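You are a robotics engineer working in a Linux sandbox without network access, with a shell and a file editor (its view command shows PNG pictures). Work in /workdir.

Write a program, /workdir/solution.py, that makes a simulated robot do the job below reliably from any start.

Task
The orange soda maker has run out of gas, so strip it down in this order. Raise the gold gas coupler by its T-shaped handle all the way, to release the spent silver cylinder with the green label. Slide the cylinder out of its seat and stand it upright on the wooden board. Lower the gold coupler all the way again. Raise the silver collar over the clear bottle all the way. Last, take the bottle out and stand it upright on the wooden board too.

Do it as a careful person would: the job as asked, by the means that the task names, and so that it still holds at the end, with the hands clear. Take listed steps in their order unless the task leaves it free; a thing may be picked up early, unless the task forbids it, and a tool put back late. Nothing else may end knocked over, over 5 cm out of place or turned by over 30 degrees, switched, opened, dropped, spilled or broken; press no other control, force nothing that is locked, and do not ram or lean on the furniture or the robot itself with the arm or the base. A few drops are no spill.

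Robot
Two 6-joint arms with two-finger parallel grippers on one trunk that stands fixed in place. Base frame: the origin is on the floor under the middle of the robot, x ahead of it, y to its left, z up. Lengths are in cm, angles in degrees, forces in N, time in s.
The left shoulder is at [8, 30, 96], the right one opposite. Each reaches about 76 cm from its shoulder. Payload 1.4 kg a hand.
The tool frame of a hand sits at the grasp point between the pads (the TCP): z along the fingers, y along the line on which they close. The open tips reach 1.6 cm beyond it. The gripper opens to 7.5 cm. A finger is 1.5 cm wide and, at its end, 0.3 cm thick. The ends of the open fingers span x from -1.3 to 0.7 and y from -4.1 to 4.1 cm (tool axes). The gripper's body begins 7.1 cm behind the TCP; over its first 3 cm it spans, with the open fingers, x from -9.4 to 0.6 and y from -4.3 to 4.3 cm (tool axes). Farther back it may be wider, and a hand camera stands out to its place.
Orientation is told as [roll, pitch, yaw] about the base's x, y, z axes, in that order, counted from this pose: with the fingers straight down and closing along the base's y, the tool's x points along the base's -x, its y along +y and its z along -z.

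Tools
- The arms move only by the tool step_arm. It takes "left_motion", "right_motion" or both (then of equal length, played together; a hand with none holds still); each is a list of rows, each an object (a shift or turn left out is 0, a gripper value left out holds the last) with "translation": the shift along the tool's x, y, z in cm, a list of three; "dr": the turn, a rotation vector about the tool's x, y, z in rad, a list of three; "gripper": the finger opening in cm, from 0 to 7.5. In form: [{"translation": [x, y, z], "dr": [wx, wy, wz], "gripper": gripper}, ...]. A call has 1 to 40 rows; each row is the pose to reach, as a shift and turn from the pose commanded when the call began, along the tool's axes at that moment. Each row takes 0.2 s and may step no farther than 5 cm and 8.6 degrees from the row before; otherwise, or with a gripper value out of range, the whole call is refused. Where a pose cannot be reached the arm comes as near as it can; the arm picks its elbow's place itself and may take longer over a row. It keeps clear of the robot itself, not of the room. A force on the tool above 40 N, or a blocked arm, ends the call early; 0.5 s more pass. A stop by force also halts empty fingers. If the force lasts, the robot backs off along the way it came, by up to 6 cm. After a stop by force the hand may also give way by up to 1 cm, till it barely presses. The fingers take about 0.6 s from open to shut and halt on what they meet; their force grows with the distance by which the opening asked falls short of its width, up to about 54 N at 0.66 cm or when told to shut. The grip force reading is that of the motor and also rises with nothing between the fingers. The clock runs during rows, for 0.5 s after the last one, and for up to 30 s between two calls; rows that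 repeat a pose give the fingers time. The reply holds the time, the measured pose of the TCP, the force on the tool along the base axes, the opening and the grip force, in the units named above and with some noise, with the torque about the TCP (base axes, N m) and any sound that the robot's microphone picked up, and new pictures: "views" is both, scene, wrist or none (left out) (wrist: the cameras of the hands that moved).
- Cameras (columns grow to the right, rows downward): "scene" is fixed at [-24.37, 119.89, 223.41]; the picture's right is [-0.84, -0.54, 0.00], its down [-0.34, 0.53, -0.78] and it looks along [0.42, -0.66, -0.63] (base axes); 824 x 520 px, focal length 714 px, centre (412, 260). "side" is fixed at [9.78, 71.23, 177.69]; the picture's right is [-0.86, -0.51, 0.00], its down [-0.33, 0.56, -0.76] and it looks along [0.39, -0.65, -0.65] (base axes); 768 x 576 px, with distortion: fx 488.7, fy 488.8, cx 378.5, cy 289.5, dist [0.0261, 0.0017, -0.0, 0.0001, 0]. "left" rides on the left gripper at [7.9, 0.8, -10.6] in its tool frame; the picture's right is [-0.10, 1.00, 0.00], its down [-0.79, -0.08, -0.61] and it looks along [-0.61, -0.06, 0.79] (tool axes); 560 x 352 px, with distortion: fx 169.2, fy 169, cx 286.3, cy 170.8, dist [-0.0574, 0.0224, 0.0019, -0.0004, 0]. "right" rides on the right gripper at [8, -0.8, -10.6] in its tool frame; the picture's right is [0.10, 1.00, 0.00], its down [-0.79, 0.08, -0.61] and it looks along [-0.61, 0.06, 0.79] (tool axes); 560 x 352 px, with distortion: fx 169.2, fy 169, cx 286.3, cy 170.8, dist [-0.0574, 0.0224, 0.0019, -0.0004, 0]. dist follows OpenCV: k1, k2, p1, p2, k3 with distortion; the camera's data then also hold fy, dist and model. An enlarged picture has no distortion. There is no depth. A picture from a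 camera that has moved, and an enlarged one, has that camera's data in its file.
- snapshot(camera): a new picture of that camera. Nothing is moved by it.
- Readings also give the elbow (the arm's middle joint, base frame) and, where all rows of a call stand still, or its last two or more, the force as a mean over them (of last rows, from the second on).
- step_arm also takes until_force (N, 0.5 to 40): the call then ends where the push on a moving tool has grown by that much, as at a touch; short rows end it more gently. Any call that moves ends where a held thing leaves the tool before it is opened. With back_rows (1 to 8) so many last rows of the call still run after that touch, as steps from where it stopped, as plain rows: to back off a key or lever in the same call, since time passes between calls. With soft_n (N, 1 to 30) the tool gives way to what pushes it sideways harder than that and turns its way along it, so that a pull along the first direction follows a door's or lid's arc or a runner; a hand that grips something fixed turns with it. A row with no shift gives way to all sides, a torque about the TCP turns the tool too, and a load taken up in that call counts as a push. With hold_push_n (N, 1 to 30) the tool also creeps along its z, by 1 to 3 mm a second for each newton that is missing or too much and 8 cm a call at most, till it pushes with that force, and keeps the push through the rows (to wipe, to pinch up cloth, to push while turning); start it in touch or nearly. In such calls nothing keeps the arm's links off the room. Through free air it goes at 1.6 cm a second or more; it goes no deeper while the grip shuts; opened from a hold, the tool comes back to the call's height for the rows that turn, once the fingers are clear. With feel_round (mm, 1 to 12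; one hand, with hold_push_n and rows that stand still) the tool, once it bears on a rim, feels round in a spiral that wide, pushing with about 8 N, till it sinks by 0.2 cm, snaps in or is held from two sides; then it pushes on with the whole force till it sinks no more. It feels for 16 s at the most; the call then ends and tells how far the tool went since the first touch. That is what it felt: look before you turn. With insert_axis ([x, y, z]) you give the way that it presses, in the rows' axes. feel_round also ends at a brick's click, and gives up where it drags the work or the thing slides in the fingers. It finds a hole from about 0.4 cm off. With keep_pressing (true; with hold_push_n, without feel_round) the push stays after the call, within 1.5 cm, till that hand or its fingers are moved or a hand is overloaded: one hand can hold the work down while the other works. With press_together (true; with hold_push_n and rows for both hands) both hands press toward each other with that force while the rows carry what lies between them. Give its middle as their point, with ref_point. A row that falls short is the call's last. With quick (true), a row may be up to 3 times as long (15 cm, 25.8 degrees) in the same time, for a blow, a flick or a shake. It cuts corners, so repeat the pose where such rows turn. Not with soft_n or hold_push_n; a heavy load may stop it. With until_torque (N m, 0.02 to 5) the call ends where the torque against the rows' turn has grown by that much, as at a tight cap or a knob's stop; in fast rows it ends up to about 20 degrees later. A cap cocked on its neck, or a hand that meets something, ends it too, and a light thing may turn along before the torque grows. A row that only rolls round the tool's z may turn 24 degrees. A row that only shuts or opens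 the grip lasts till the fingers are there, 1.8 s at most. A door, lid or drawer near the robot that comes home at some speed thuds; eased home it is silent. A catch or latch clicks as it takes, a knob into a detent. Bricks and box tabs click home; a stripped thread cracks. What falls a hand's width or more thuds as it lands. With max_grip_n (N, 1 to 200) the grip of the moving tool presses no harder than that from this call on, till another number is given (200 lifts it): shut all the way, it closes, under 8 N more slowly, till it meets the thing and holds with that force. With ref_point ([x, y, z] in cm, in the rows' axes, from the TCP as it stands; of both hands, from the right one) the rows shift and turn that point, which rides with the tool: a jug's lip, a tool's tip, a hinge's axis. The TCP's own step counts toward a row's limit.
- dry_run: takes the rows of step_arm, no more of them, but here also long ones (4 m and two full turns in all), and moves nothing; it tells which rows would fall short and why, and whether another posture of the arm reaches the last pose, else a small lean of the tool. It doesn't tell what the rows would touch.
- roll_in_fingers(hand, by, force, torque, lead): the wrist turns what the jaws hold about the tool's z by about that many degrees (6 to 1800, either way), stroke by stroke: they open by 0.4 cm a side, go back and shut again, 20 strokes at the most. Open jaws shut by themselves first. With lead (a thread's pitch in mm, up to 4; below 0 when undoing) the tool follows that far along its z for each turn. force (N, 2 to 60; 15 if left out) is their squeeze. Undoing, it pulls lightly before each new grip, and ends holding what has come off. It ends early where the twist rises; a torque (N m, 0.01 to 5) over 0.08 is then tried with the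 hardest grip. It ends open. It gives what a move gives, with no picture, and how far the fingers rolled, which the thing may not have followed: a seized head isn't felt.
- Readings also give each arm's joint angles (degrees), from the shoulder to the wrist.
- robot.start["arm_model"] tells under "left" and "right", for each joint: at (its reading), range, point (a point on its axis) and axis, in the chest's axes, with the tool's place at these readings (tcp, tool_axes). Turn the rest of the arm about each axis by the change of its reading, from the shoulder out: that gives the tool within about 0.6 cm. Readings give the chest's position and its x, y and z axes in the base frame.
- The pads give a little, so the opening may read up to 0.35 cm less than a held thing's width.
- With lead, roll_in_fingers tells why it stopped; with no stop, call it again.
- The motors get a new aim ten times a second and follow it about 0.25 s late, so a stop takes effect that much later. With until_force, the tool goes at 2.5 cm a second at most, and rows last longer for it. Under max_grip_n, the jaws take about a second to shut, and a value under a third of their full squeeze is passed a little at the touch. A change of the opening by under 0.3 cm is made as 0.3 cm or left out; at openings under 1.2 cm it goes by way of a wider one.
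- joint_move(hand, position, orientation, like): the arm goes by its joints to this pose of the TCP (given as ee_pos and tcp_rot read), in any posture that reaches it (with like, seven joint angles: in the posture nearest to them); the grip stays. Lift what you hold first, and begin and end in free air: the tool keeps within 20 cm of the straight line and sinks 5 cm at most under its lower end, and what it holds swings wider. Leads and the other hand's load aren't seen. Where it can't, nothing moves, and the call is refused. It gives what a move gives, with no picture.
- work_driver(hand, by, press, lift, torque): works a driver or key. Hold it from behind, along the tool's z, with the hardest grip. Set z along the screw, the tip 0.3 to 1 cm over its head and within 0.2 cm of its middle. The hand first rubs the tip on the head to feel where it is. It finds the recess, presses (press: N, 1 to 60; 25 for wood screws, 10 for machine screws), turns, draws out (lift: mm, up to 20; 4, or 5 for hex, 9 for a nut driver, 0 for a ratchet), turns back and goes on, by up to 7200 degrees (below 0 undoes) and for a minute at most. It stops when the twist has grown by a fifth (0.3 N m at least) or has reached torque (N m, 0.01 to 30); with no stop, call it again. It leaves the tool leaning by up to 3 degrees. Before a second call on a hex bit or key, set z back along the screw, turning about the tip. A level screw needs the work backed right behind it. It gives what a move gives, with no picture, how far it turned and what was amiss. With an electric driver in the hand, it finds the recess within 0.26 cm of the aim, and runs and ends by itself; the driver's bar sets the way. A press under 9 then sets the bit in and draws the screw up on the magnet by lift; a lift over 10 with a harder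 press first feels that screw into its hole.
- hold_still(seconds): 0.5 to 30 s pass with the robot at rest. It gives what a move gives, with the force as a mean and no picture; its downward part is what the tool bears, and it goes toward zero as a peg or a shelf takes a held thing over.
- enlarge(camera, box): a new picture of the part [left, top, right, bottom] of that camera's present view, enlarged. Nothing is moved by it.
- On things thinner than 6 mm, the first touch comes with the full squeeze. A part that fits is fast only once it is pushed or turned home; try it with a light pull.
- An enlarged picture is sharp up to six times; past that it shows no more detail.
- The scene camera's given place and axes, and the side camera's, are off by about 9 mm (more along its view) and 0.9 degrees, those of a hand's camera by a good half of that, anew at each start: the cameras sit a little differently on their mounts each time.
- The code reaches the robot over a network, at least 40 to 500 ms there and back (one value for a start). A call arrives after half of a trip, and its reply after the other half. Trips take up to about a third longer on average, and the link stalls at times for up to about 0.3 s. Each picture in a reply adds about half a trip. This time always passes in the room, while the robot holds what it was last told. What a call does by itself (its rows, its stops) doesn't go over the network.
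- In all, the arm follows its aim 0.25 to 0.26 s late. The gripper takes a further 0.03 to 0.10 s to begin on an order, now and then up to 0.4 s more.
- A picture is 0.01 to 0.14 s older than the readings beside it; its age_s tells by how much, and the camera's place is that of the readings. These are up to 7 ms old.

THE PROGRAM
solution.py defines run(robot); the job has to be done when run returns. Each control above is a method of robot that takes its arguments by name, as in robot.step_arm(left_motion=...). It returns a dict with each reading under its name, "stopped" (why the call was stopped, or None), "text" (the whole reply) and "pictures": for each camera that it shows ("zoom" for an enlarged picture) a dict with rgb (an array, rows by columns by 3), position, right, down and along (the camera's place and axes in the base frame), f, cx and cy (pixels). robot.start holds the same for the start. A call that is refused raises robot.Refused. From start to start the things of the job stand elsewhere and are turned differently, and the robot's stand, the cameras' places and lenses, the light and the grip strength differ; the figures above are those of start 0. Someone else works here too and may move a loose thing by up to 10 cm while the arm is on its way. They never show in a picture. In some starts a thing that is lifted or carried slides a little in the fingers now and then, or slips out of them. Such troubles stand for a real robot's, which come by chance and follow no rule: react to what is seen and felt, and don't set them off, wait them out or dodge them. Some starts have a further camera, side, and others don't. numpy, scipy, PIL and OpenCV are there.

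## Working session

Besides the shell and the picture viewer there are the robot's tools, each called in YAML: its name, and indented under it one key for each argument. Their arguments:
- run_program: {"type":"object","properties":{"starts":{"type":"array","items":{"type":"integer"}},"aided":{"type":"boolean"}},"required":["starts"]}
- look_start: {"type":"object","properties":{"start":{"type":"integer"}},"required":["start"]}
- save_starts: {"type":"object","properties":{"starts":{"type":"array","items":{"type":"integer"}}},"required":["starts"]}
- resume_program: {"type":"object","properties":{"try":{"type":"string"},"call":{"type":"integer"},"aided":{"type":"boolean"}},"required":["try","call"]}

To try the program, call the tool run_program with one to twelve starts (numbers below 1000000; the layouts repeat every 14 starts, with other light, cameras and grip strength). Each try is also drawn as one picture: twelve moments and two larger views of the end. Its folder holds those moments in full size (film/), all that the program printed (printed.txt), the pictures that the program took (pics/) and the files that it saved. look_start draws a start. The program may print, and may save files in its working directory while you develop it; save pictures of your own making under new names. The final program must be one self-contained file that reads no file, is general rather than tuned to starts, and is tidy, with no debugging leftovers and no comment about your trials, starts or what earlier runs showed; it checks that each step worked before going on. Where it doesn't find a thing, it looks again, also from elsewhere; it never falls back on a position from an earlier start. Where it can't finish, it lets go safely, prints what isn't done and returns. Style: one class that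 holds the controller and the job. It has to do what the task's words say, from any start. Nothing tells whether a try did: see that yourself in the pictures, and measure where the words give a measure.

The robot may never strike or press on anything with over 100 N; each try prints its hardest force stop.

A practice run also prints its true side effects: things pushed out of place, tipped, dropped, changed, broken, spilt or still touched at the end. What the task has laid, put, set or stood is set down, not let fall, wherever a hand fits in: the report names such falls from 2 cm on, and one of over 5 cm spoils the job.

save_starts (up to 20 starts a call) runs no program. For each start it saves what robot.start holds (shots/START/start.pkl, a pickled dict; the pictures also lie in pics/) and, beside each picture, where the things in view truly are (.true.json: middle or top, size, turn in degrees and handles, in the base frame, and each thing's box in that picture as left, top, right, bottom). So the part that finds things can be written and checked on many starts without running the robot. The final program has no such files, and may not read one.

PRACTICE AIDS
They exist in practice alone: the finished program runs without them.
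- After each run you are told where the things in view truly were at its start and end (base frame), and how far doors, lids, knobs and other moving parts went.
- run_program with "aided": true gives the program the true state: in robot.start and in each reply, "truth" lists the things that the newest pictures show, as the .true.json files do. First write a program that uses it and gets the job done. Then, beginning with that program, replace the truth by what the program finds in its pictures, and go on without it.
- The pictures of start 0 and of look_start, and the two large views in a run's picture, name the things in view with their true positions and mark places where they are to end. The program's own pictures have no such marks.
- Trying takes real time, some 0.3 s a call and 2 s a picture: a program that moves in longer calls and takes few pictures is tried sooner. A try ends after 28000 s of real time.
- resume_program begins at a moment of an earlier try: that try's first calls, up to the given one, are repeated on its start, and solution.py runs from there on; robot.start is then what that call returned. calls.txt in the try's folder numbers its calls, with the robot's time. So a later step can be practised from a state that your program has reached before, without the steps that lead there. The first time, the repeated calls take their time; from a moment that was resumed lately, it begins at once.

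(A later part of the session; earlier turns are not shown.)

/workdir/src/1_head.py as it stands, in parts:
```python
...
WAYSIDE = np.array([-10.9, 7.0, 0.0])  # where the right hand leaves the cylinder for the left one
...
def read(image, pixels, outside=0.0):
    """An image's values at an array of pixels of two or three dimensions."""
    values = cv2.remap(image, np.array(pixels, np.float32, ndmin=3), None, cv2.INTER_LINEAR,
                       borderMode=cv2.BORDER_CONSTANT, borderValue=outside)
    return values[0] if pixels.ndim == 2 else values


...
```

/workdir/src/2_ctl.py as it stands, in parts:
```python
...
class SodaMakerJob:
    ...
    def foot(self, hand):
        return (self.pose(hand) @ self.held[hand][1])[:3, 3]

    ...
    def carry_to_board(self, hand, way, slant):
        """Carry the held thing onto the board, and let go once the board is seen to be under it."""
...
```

```bash
cd /workdir && sed -n 420,760p src/2_ctl.py; echo ------; cat src/dev.py
```

```text
            raise Setback("the soda maker is not to be seen")
        self.move_frame(frame(WORKTOP_SPOTS[score.argmax()]))

    def fixed_view(self, camera):
        """A fixed camera's enlarged view of the machine and the board."""
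        whole = make_view(self.robot.start["pictures"][camera])
        corners = project(dict(whole, pose=self.sight[camera] @ whole["pose"]), WORK_AREA)
        bounds = np.clip([corners.min(axis=0), corners.max(axis=0)], 0, whole["clear"].shape[::-1])
        view = make_view(self.robot.enlarge(camera=camera, box=bounds.astype(int).ravel().tolist())["pictures"]["zoom"])
        return dict(view, pose=self.sight[camera] @ view["pose"])

    def follow_machine(self, camera):
        """A fixed camera's view, set right by the machine in it; None once it has lost the machine."""
        if camera not in self.sight:
            return None
        view = self.fixed_view(camera)
        motion, share = self.fit_machine(view, shifts(1.0, (X, Y)) + turns(3, np.zeros(3), [Z]))
        if share < FIRM_FIT:
            del self.sight[camera]
            return None
        self.sight[camera] = np.linalg.inv(motion) @ self.sight[camera]
        return dict(view, pose=np.linalg.inv(motion) @ view["pose"])

    def find_machine(self, camera):
        """Like follow_machine, but after a search of the whole worktop."""
        pose = self.search_machine(make_view(self.robot.snapshot(camera=camera)["pictures"][camera]))
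        if pose is not None:
            self.sight[camera] = np.linalg.inv(pose)
        return self.follow_machine(camera)

    def lookouts(self):
        """Sets of views of the worktop: the fixed cameras' first, then the hands' from elsewhere."""
        views = {camera: self.follow_machine(camera) or self.find_machine(camera)
                 for camera in ("side", "scene") if camera in self.robot.start["pictures"]}
        seeing = [camera for camera in views if views[camera]]
        if seeing:
            self.move_frame(np.linalg.inv(self.sight[seeing[0]]))
        elif self.machine is None:
            self.search_by_hand()
        yield [views[camera] for camera in seeing]
        for hand in self.SIDE:
            with suppress(Setback):
                self.unpark(hand)
                self.set_fingers(hand, OPEN)
                yield [self.locate(hand, 2.0)]
            with suppress(Setback):
                yield [self.overview(hand)]
            self.park(hand)

    def find_board(self, views, least):
        """Take the board's pose from the view that shows it best, if any shows it well enough."""
        pose, quality = max((search_board(view, self.scene()) for view in views),
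                            key=lambda result: result[1], default=(None, 0.0))
        if quality > least:
            self.board = pose
        return quality > least

    def survey(self):
        """See where the machine, the board and the things that have been handled now stand."""
        self.unseen |= {name for name in self.standing if not self.seated(name)}
        board_seen = False
        for attempt, views in enumerate(self.lookouts()):
            board_seen = board_seen or self.find_board(views, GOOD_FIT)
            if not board_seen:
                continue
            for name in sorted(self.unseen):
                foot, quality = search_standing(views, name, self.standing[name], self.ground, self.scene(name))
                if quality > (SURE if attempt else LIKELY):
                    self.standing[name] = foot
                    self.unseen.remove(name)
            if not self.unseen:
                break
        self.park(*self.SIDE)
        if self.seated("cylinder"):
            self.standing["cylinder"] = SEAT["cylinder"]
        if not board_seen:
            raise Setback("the board is not to be seen")
        if self.unseen:
            raise Setback(f"the {min(self.unseen)} is not to be seen standing")

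    # ------------------------------------------------------------ the sliders

    def grasp(self, hand, name, grip, way):
        """Go in along a way, stopping to look, and shut the fingers with a grip told from the thing."""
        self.set_fingers(hand, OPENING[name][0])
        for (distance, dip), doubt in zip(STOPS[name], (1.0, 0.4)):
            stop = frame(self.position(name) - distance * way) @ grip @ frame(rotation=turn(Y, dip))
            self.reach(hand, stop, within=(0.7, 0.9))
            self.look_at(hand, name, doubt)
        goal = frame(self.position(name)) @ grip
        self.way_out[hand] = (OPENING[name][1], grip[:3, :3].T @ way * -11)
        self.reach(hand, frame(-4.2 * way) @ goal, within=(0.3, 0.6), pace=2.0)
        self.reach(hand, goal, slack=1.1, pace=1.0)
        self.set_fingers(hand, SHUT.get(name, 0), SQUEEZE.get(name, 200))
        if not self.grips(hand, name):
            raise Setback(f"the fingers missed the {name}")

    def hold_column(self, hand):
        """Grasp the machine's column: straight on, unless the arm would have to stretch for that."""
        grip = self.easiest(hand, [frame(COLUMN_HOLD, hand_axes(-self.SIDE[hand] * yaw)) for yaw in range(0, 21, 5)])
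        self.overview(hand)
        self.grasp(hand, "column", grip, grip[:3, 2] - 0.15 * Z)

    def stroke(self, pull, force, bases, helper):
        """Swell a pull up to a force and ease it again, and tell whether the stroke ran to its end.

        The helper holds against the pull, as far as its soft arm can.
        """
        shares = np.array([0.25, 0.5, 0.75, 1, 1, 1, 1, 0.75, 0.5, 0.25, 0])
        forces, routes = 3 + shares * (force - 3), {}
        for hand, base in bases.items():
            if hand == helper:
                routes[hand] = [self.strained(hand, base, -size * pull - 2 * Z)
                                for size in np.minimum(forces, MOST_STRAIN / self.sag(hand) - 2)]
            else:
                routes[hand] = [self.strained(hand, frame(1.5 * share * pull[2] * Z) @ base, size * pull)
                                for share, size in zip(shares, forces)]
        try:
            self.steer(routes, pace=4.5, spin=8.0)
        except Setback:
            return False
        return True

    def drive(self, hand, name, height, helper):
        """Drive the gripped slider to its stop by ever firmer strokes, and tell whether it was felt.

        The pull slants through the column's foot, so that it does not tip the machine. The stop
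        counts as felt after one whole stroke that gains nothing, or after three that were cut short.
        """
        sense, lever = (1 if height > 0 else -1), self.pose(hand)[:3, 3] - [-2.5, -2.5, 0]
        pull = sense * self.machine[:3, :3] @ (lever / lever[2])
        start = {each: self.read_pose(each) for each in (hand, helper) if each}
        left_to_go = abs(height - self.raised[name])
        force, gone, gain, stalls = self.effort[name], 0.0, 0.0, 0
        for _ in range(24):
            whole = self.stroke(pull, force, {**start, hand: frame(sense * gone * Z) @ start[hand]}, helper)
            last_gain, gain = gain, sense * (self.read_pose(hand) - start[hand])[2, 3] - gone
            if gone > left_to_go - 0.6 and gain < max(0.15, last_gain / 2):
                stalls += 3 if whole else 1
            gone += gain
            if stalls >= 3 or not self.grips(hand, name):
                break
            if gain > 0.5 and not stalls:
                self.effort[name] = force
            if gain < 1.0:
                force = min(force + 3, MOST_FORCE)
        self.raised[name] += sense * gone
        self.relax(*start)
        self.steer({hand: [frame(0.4 * sense * Z) @ self.aim[hand]]})  # the opened fingers must not brush it back
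        return stalls > 0

    def move_slider(self, name, height):
        """Raise or lower a slider all the way by its handle, and see that it got there."""
        hand, grips, way = self.HANDLE[name]
        helper = next(other for other in self.SIDE if other != hand) if height > 0 else None
        if helper:
            self.hold_column(helper)
        self.overview(hand)
        self.grasp(hand, name, self.easiest(hand, grips, rise=TRAVEL[name] + 4), way)
        at_stop = self.drive(hand, name, height, helper)
        self.let_go(hand)
        if helper:
            self.let_go(helper)
            self.park(helper)
        if not at_stop or abs(self.find_slider(self.overview(hand), name) - height) > 0.9:
            raise Setback(f"the {name} stopped short")
        self.raised[name] = height

    # ------------------------------------------------------------ the loose things

    def pick(self, hand, name, yaw, dip=0.0):
        """Grasp a standing thing."""
        self.unseen.add(name)
        self.grasp(hand, name, frame(GRASP_HEIGHT[name] * Z, hand_axes(yaw, dip)), heading(yaw, 0.12))
        pose, foot = self.pose(hand), self.standing.pop(name)
        self.held[hand] = (name, np.linalg.inv(pose) @ frame(np.r_[pose[:2, 3], foot[2]]))
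        self.find_held(hand)

    def holding(self, hand, foot, yaw):
        """The hand's pose, pointing along a yaw, that has the held thing upright with its foot at a place."""
        seat = self.held[hand][1]
        own_yaw = np.degrees(np.arctan2(seat[2, 1], seat[2, 0]))
        return frame(foot, turn(Z, yaw - own_yaw)) @ np.linalg.inv(seat)

    def foot(self, hand):
        return (self.pose(hand) @ self.held[hand][1])[:3, 3]

    def yaw(self, hand):
        x, y = self.pose(hand)[:2, 2]
        return np.degrees(np.arctan2(y, x))

    def weigh(self, hand, pose):
        """Learn the held thing's weight from a move up and a move down, so that friction cancels."""
        name, misses = self.held[hand][0], []
        for rise in (1.0, -1.0):
            goal = frame(rise * Z) @ pose
            self.hop(hand, (goal, self.weight[name], 3))
            misses.append((goal - self.pose(hand))[2, 3])
        self.weight[name] += np.mean(misses) / self.sag(hand)

    def carry(self, hand, way, place, final_yaw):
        """Take the held thing's weight, lead its foot along a way and set it down gently on a place."""
        foot, yaw, weight = self.foot(hand), self.yaw(hand), self.weight[self.held[hand][0]]
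        stages = [(self.holding(hand, foot, yaw), weight - 2, 5)] if self.load(hand) < weight - 4 else []
        way = np.array([foot, *way, place + 2 * Z])
        lengths = np.linalg.norm(np.diff(way, axis=0), axis=1)
        for point, length, share in zip(way[1:], lengths, np.cumsum(lengths) / lengths.sum()):
            count = 3 + int(length * min(0.5, (23 - 3 * len(lengths)) / lengths.sum()))
            stages.append((self.holding(hand, point, yaw + share * (final_yaw - yaw)), weight, count))
        final = self.holding(hand, place, final_yaw)
        self.hop(hand, *stages, (frame(-Z) @ final, weight, 6), (final, -1.0, 6))

    def release(self, hand):
        """Right the thing that has been set down, and let go of it."""
        self.find_held(hand)
        self.hop(hand, (self.holding(hand, self.foot(hand), self.yaw(hand)), -1.0, 3))
        self.relax(hand)
        self.standing[self.held[hand][0]] = self.ground(self.foot(hand))
        self.let_go(hand)

    def carry_to_board(self, hand, way, slant):
        """Carry the held thing onto the board, and let go once the board is seen to be under it."""
        name = self.held[hand][0]
        for _ in range(3):
            place = self.place_for(name)
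            self.carry(hand, way, place, self.facing(hand, place) + slant)
            self.find_board([self.fixed_view(camera) for camera in self.sight], CLOSE_FIT)
            if self.on_board(name, self.foot(hand)):
                break
            way = [np.r_[self.foot(hand)[:2], BOARD_SIZE[2] + 2]]
        self.release(hand)

    def unseat_cylinder(self, hand):
        """Lean the cylinder until its valve clears the coupler, and draw it up out of its cup."""
        yaw = self.facing(hand, SEAT["cylinder"]) + 43
        self.overview(hand)
        self.pick(hand, "cylinder", yaw)
        foot, weight = self.foot(hand), self.weight["cylinder"]
        leaning = motion_of(turns(7, foot, [X])[0]) @ self.holding(hand, foot, yaw)
        self.reach(hand, leaning, pace=0.6, spin=2.0)
        outside = self.holding(hand, OUTSIDE, self.facing(hand, OUTSIDE) + 45)
        self.hop(hand, (leaning, weight - 2, 5), (frame([0, -1.3, 7.0]) @ leaning, weight, 9),
                 (frame([-3, -7, 7.0]) @ leaning, weight, 6), (frame(2 * Z) @ outside, weight, 5),
                 (outside, weight, 3))
        self.weigh(hand, outside)
        self.find_held(hand)

    def stand_cylinder(self):
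        """Bring the cylinder one stage on: by the right hand to the wayside, by the left to the board."""
        foot = self.standing["cylinder"]
        if foot[1] > WAYSIDE[1] - 5:
            self.pick("left", "cylinder", self.facing("left", foot) - 30)
            x, y = np.maximum(self.foot("left")[:2], [WAYSIDE[0] + 0.4, -np.inf])  # away from the worktop's edge
            self.carry_to_board("left", [[x, y, 4.5], [x, max(y, 20), 4.5]], -42)
            return
        if self.seated("cylinder"):
            self.unseat_cylinder("right")
        else:
            self.pick("right", "cylinder", self.facing("right", foot) + 35)
        foot = self.foot("right")
        self.carry("right", [[*foot[:2], 2.5], [WAYSIDE[0], foot[1] + 2, 2.0]], WAYSIDE, 65)
        self.release("right")

    def stand_bottle(self):
        """Draw the bottle out from under the collar, barely lifted, and carry it onto the board."""
        hand, foot = "left", self.standing["bottle"]
        yaw = -10 if foot[1] < PLATE_SIZE[1] / 2 else self.facing(hand, foot)
        self.overview(hand)
        self.pick(hand, "bottle", yaw, dip=-12)
        foot, weight = self.foot(hand), USUAL_WEIGHT["bottle"]
        x, y = min(foot[0], BOTTLE_OUT[0]), max(foot[1], BOTTLE_OUT[1])
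        out = self.holding(hand, [x, y, BOTTLE_OUT[2]], yaw)
        self.hop(hand, (self.holding(hand, foot + 0.4 * Z, yaw), weight, 3),
                 (self.holding(hand, [x, y, foot[2] + 0.8], yaw), weight, 6), (out, weight, 2))
        self.weigh(hand, out)
        self.carry_to_board(hand, [[x, max(y, 16.0), BOTTLE_OUT[2] + 0.4]], 0)

    # ------------------------------------------------------------ the job

    def put_down(self, hand):
        """After a setback, stand the held thing on the nearest steady place, unless it has slipped out."""
        name, foot = self.held[hand][0], self.foot(hand)
        if self.grips(hand, name, leeway=0.5):
            lane = [[WAYSIDE[0], y, 0.0] for y in range(-20, 8)] if name == "cylinder" else []
            places = np.vstack([SEAT[name], *lane, self.board_places()])
            place = places[np.linalg.norm((places - foot)[:, :2], axis=1).argmin()]
            with suppress(Setback):
                if np.linalg.norm((place - foot)[:2]) > 1.5:
                    self.carry(hand, [np.r_[foot[:2], max(foot[2], place[2] + 1.5)]], place, self.yaw(hand))
                self.hop(hand, (self.holding(hand, place, self.yaw(hand)), -1.0, 8))
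        self.standing[name] = self.ground(self.pose(hand)[:3, 3])

    def clear_hands(self):
        """Let go of whatever the hands hold, and move them out of the way."""
        for hand in list(self.way_out):
            if hand in self.held:
                self.put_down(hand)
            self.relax(hand)
            self.let_go(hand)
        self.park(*self.SIDE)

    def open_steps(self):
        """The steps that are still to be done, in their order."""
        placed_well = {name: name in self.standing and name not in self.unseen and not self.seated(name)
                       and self.on_board(name, self.standing[name]) for name in SEAT}
        if placed_well["cylinder"] and self.seated("bottle"):
            placed_well["cylinder"] = np.linalg.norm(self.standing["cylinder"] - self.place_for("cylinder")) < 7
        steps = [("raise the gas coupler", partial(self.move_slider, "coupler", TRAVEL["coupler"]),
                  self.seated("cylinder") and self.raised["coupler"] != TRAVEL["coupler"]),
                 ("stand the cylinder on the board", self.stand_cylinder, not placed_well["cylinder"]),
                 ("lower the gas coupler", partial(self.move_slider, "coupler", 0.0),
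                  self.seated("cylinder") or self.raised["coupler"] != 0),
                 ("raise the collar", partial(self.move_slider, "collar", TRAVEL["collar"]),
                  self.raised["collar"] != TRAVEL["collar"]),
                 ("stand the bottle on the board", self.stand_bottle, not placed_well["bottle"])]
        return [(words, action) for words, action, needed in steps if needed]

    def run(self):
        self.steer({hand: [frame([30, 30 * side, 100], hand_axes(0, 90)), self.park_pose(hand)]
                    for hand, side in self.SIDE.items()})
        self.parked = set(self.SIDE)
        for _ in range(self.MOST_ROUNDS):
            try:
                self.clear_hands()
                self.survey()
                steps = self.open_steps()
                if not steps:
                    print("The soda maker is stripped down.")
                    return
                steps[0][1]()
            except (Setback, self.robot.Refused) as setback:
                print("Setback:", setback)
        with suppress(Setback, self.robot.Refused):
            self.clear_hands()
        print("Not done:", "; ".join(words for words, _ in self.open_steps()))
------


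# ======================= development only
import pickle, time, traceback
np.set_printoptions(precision=2, suppress=True, linewidth=190)
_LOG = open('log.txt', 'w')
def log(*a, **k):
    print(*a, file=_LOG, flush=True, **k)
def ypr(R): return Rotation.from_matrix(R @ turn(Y, 90).T).as_euler('ZYX', degrees=True).round(1)
def draw(view, solids, name):
    im = np.clip(np.exp(view['log']) - 15, 0, 255); im = (255 * (im / 255) ** .7).astype(np.uint8)
    im = cv2.resize(im, None, fx=2, fy=2, interpolation=cv2.INTER_CUBIC)
    P = outline(view, solids)[0]
    if len(P):
        for u, v in (project(view, P) * 2 + .5): cv2.circle(im, (int(u * 16), int(v * 16)), 12, (0, 255, 255), -1, cv2.LINE_AA, 4)
    cv2.imwrite(name, im[:, :, ::-1], [cv2.IMWRITE_JPEG_QUALITY, 85])
_best_fit, _make_view, _search_standing, _search_board = best_fit, make_view, search_standing, search_board
JOB = []
HIDE_SIDE = False
BLIND = False
def make_view(pic): return dict(_make_view(pic), pic=pic)
def dump(kind, view, **k):
    s = JOB[0]; s.fits += 1; name = '%s%03d_%02d' % (kind, s.n, s.fits)
    pickle.dump(dict(pic=view['pic'], pose=view['pose'], clear=view['clear'] > 0, T=dict(s.T), **k), open(name + '.pkl', 'wb'))
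    return name
def best_fit(view, solids, twists, blockers=()):
    t = time.process_time(); motion, share = _best_fit(view, solids, twists, blockers)
    eye = view['pose'][:3, 3] + 13 * view['pose'][:3, 2] if view['pose'][2, 3] < 50 else np.zeros(3)
    name = dump('fit', view, solids=solids, twists=twists, blockers=blockers, motion=motion, share=share)
    log('   %s share %.2f moved' % (name, share), (apply(motion, eye) - eye).round(1), np.degrees(rotvec(motion[:3, :3])).round(1), '%.1fs' % (time.process_time() - t))
    draw(view, placed(solids, motion), name + '.jpg')
    return motion, share
def search_standing(views, n, near, ground, blockers):
    t = time.process_time(); foot, q = _search_standing(views, n, near, ground, blockers); s = JOB[0]
    for view in views: name = dump('thing', view, name=n, near=near, board=s.board, blockers=blockers, foot=foot, q=q, true=s.true_foot(n))
    log('   %s %s at' % (name, n), foot.round(1), 'q%.2f' % q, 'true', s.true_foot(n), '%.1fs' % (time.process_time() - t))
    return foot, q
def search_board(view, blockers):
    t = time.process_time(); b, q = _search_board(view, blockers); s = JOB[0]; T = s.T.get('wooden board')
    name = dump('board', view, blockers=blockers, board=b, q=q)
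    log('   %s' % name, b[:2, 3].round(1), round(np.degrees(np.arctan2(b[1, 0], b[0, 0])) % 180), 'q%.2f' % q, 'true', s.rel(T['centre'])[:2].round(1) if T else '', round((T['yaw'] - s.T['soda maker']['yaw']) % 180) if T else '', '%.1fs' % (time.process_time() - t))
    return b, q
class Spy:
    def __init__(s, robot):
        s.r = robot; s.n = 0; s.T = {}; s.note(robot.start); s.start = dict(robot.start)
        if HIDE_SIDE: s.start['pictures'] = {k: v for k, v in robot.start['pictures'].items() if k != 'side'}
    def note(s, r):
        t = r.get('truth')
        if t: s.T.update({x['name']: x for x in (t if isinstance(t, list) else t['things'])})
    def __getattr__(s, k):
        f = getattr(s.r, k)
        if k in ('start', 'Refused'): return f
        def g(**a):
            r = f(**a); s.n += 1; s.note(r)
            if BLIND and k in ('snapshot', 'enlarge'):
                for p in r['pictures'].values(): p['rgb'] = p['rgb'] * 0 + 90
            return r
        return g
class Dev(SodaMakerJob):
    fits = 0
    n = property(lambda s: s.robot.n); T = property(lambda s: s.robot.T)
    def __init__(s, robot):
        JOB.append(s); log('cameras', list(Spy(robot).start['pictures']), np.round(robot.start['pictures']['scene']['position'])); super().__init__(Spy(robot))
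    def rel(s, p):
        m = s.T['soda maker']; return turn(Z, 180 - m['yaw']) @ (np.array(p) - m['centre'] + 18.5 * Z)
    def true_foot(s, n):
        k, h = {'cylinder': ('gas cylinder', 13.6), 'bottle': ('soda bottle', 11.25)}[n]
        return (s.rel(s.T[k]['centre']) - h * Z).round(1) if k in s.T and 'soda maker' in s.T else None
    def tru(s):
        T = s.T
        if 'soda maker' not in T: return ''
        return '| m%st%s y%s cp %s col %s cyl%st%s bot%st%s' % (np.array(T['soda maker']['centre'])[:2].round(1), T['soda maker']['tilt'], round(T['soda maker']['yaw'] % 360 - 180), T.get('gas coupler', {}).get('now'), T.get('soda maker collar', {}).get('now'), s.true_foot('cylinder'), T.get('gas cylinder', {}).get('tilt'), s.true_foot('bottle'), T.get('soda bottle', {}).get('tilt'))
    def step(s, rows, **o):
        r = super().step(rows, **o)
        extra = [l[:250] for l in r['text'].split('\n') if not l.startswith(('time', 'left_', 'right_', 'chest', 'stopped', 'stops so', 'truth')) and 'joints allow' not in l and l.strip()]
        for hand in rows:
            P = s.pose(hand) if s.machine is not None else s.read_pose(hand); last = rows[hand][-1]
            lag = difference(s.read_pose(hand), s.aim[hand] @ frame(last.get('translation', [0, 0, 0]), Rotation.from_rotvec(last.get('dr', [0, 0, 0])).as_matrix()))
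            log('%d %.0fs %s n%d' % (s.n, r['time'], hand[0], len(rows[hand])), P[:3, 3].round(1), ypr(P[:3, :3]).round().astype(int), 'lag', lag[:3].round(1), 'F%s w%.2f' % (np.array(r[hand + '_ft_force']).round().astype(int), r[hand + '_grip_width']), ('!! %s %s' % (r['stopped'] or '', extra or '')) if r['stopped'] or extra else '', s.tru())
        return r
def _trace(name):
    f = getattr(SodaMakerJob, name)
    def g(s, *a, **k):
        if name not in ('hop', 'find_held', 'look_at', 'weigh'): log('>>', name, *[x.round(1) if isinstance(x, np.ndarray) else round(x, 1) if isinstance(x, float) else x for x in a if isinstance(x, (str, float, int)) or (isinstance(x, np.ndarray) and x.ndim == 1 and name == 'carry')], '@%d' % s.n)
        try: r = f(s, *a, **k)
        except Setback as e: log('!! setback in', name, e); raise
        if name == 'search_machine' and r is not None: log('   machine', r[:3, 3].round(1), np.degrees(rotvec(r[:3, :3])).round(1), s.tru()[:30])
        if name == 'find_slider': log('   seen %.2f' % r, s.tru())
        if name == 'drive': log('   done drive', r, {k: round(v, 2) for k, v in s.raised.items()}, s.effort, s.tru())
        if name in ('release', 'pick', 'weigh', 'hop', 'put_down'): log('   done', name, {k: round(float(v), 1) for k, v in s.weight.items()} if name in ('weigh',) else '', *[s.foot(h).round(1) for h in s.held], s.tru())
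        if name == 'look_at' and a[1] != 'column': log('   target', s.position(a[1]).round(1), 'err', s.error[a[0]].round(1))
        return r
    setattr(Dev, name, g)
for _n in ('grasp', 'drive', 'pick', 'release', 'weigh', 'hop', 'carry', 'put_down', 'survey', 'look_at', 'find_slider', 'find_machine', 'search_machine', 'search_by_hand', 'find_held', 'stand_cylinder', 'stand_bottle', 'move_slider'): _trace(_n)
def run(robot):
    try: Dev(robot).run()
    except Exception: log('!!', traceback.format_exc()); print('CRASH', traceback.format_exc()[-600:])
```

```bash
cd /workdir && cp src/1_head.py src/1_head_v8.py && cp src/2_ctl.py src/2_ctl_v8.py && python3 - <<'E'
p='src/2_ctl.py'; s=open(p).read()
old='''            x, y = np.maximum(self.foot("left")[:2], [WAYSIDE[0] + 0.4, -np.inf])  # away from the worktop's edge
            self.carry_to_board("left", [[x, y, 4.5], [x, max(y, 20), 4.5]], -42)
'''
new='''            x, y, _ = self.foot("left")
            x = max(x, WAYSIDE[0] + 0.4)  # away from the worktop's edge
            self.carry_to_board("left", [[x, y, 4.5], [x, max(y, 20), 4.5]], -42)
'''
assert old in s
open(p,'w').write(s.replace(old,new))
E
cat > src/3_run.py <<'E'


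def run(robot):
    SodaMakerJob(robot).run()
E
cat > final.sh <<'E'
cat src/1_head.py src/2_ctl.py src/3_run.py > solution.py; python3 -m py_compile solution.py
E
sh final.sh; wc -l solution.py; awk 'length>120{print FILENAME": "FNR": "length}' solution.py
python3 - <<'E'
import ast,re,collections
src=open('/workdir/solution.py').read(); t=ast.parse(src)
names=[]
for n in t.body:
    if isinstance(n,(ast.FunctionDef,ast.ClassDef)): names.append(n.name)
    if isinstance(n,ast.Assign):
        for x in ast.walk(n.targets[0]):
            if isinstance(x,ast.Name): names.append(x.id)
    if isinstance(n,(ast.Import,ast.ImportFrom)): names+= [a.asname or a.name for a in n.names]
    if isinstance(n,ast.ClassDef):
        for m in n.body:
            if isinstance(m,ast.FunctionDef): names.append(m.name)
            if isinstance(m,ast.Assign): names.append(m.targets[0].id)
used=collections.Counter()
for n in ast.walk(t):
    if isinstance(n,ast.Name) and isinstance(n.ctx,ast.Load): used[n.id]+=1
    if isinstance(n,ast.Attribute) and isinstance(n.ctx,ast.Load): used[n.attr]+=1
print('unused',[n for n in names if not used[n]])
# unused locals / args
for f in ast.walk(t):
    if isinstance(f,ast.FunctionDef):
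        st={x.id for x in ast.walk(f) if isinstance(x,ast.Name) and isinstance(x.ctx,ast.Store)}|{a.arg for a in f.args.args}
        ld={x.id for x in ast.walk(f) if isinstance(x,ast.Name) and isinstance(x.ctx,ast.Load)}
        u=st-ld-{'_','self'}
        if u: print(f.name,u)
print(re.findall(r'truth|open\(|pickle|imwrite|print\(.*',src))
E
grep -n '#' solution.py
```

```text
1243 solution.py
unused ['__init__']
finger_outline {'_view'}
['print("The soda maker is stripped down.")', 'print("Setback:", setback)', 'print("Not done:", "; ".join(words for words, _ in self.open_steps()))']
20:# The things of the job, in the machine's frame.
33:# Where a hand stops to look on its way in: the distance left, and how far it dips for that.
36:OPENING = {"coupler": (3.6, 3.0), "collar": (3.6, 3.0), "column": (7.2, 7.2),  # going in, going out
39:SHUT = {"cylinder": 4.6}  # the full squeeze, yet too wide to catch its valve should it slip
40:USUAL_WEIGHT = {"cylinder": 13.6, "bottle": 2.1}  # N, as the arm's sag shows it
41:OUTSIDE = np.array([-10.0, -17.5, 3.0])  # where the cylinder is clear of the machine
42:BOTTLE_OUT = np.array([-4.4, 8.8, 3.5])  # where the bottle is clear of the collar
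44:WAYSIDE = np.array([-10.9, 7.0, 0.0])  # where the right hand leaves the cylinder for the left one
48:# Where the machine is looked for, in the base frame.
51:# Outline of one open finger as the hand's camera sees it, in the tool's frame.
56:WRIST = np.array([-4.3, 0.0, -16.7])  # where the last two joints' axes cross, in the tool's frame
57:WRIST_LINK = 7.4  # from there back to the forearm's end
58:SHOULDER_OUT, SHOULDER_UP = 2.0, 4.1  # from the arm's first joint to its second
59:EASY_SPAN, FULL_SPAN = 49.0, 51.3  # of upper arm and forearm
60:JOINT_ERROR = np.array([0.7, 1.5, 0.0, 1.8, 1.8, 1.3, 3.5])  # degrees by which a reading may be off
61:JOINT_STIFFNESS = 100 * np.array([80, 80, np.inf, 80, 40, 10, 10])  # N cm per radian
63:MOST_STRAIN = 24.0  # how far a steadying hand's aim may lie below it
64:FAIR_FIT, GOOD_FIT, FIRM_FIT, CLOSE_FIT = 0.25, 0.4, 0.45, 0.55  # shares of an outline that lie on edges
72:# ---------------------------------------------------------------- geometry
148:# ---------------------------------------------------------------- solid models
203:# ---------------------------------------------------------------- pictures
487:# ---------------------------------------------------------------- the controller and the job
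491:    # For each slider: the hand that works it, its grips on the lowered handle, and its way there.
495:    NO_ERROR = np.zeros(10)  # of the seven joints' readings, and of the machine's place
518:    # ------------------------------------------------------------ where the hands are
619:    # ------------------------------------------------------------ moving
730:    # ------------------------------------------------------------ what is known of the scene
785:    # ------------------------------------------------------------ seeing with the hands
874:    # ------------------------------------------------------------ surveying the worktop
984:    # ------------------------------------------------------------ the sliders
1052:        self.steer({hand: [frame(0.4 * sense * Z) @ self.aim[hand]]})  # the opened fingers must not brush it back
1072:    # ------------------------------------------------------------ the loose things
1157:            x = max(x, WAYSIDE[0] + 0.4)  # away from the worktop's edge
1182:    # ------------------------------------------------------------ the job
```

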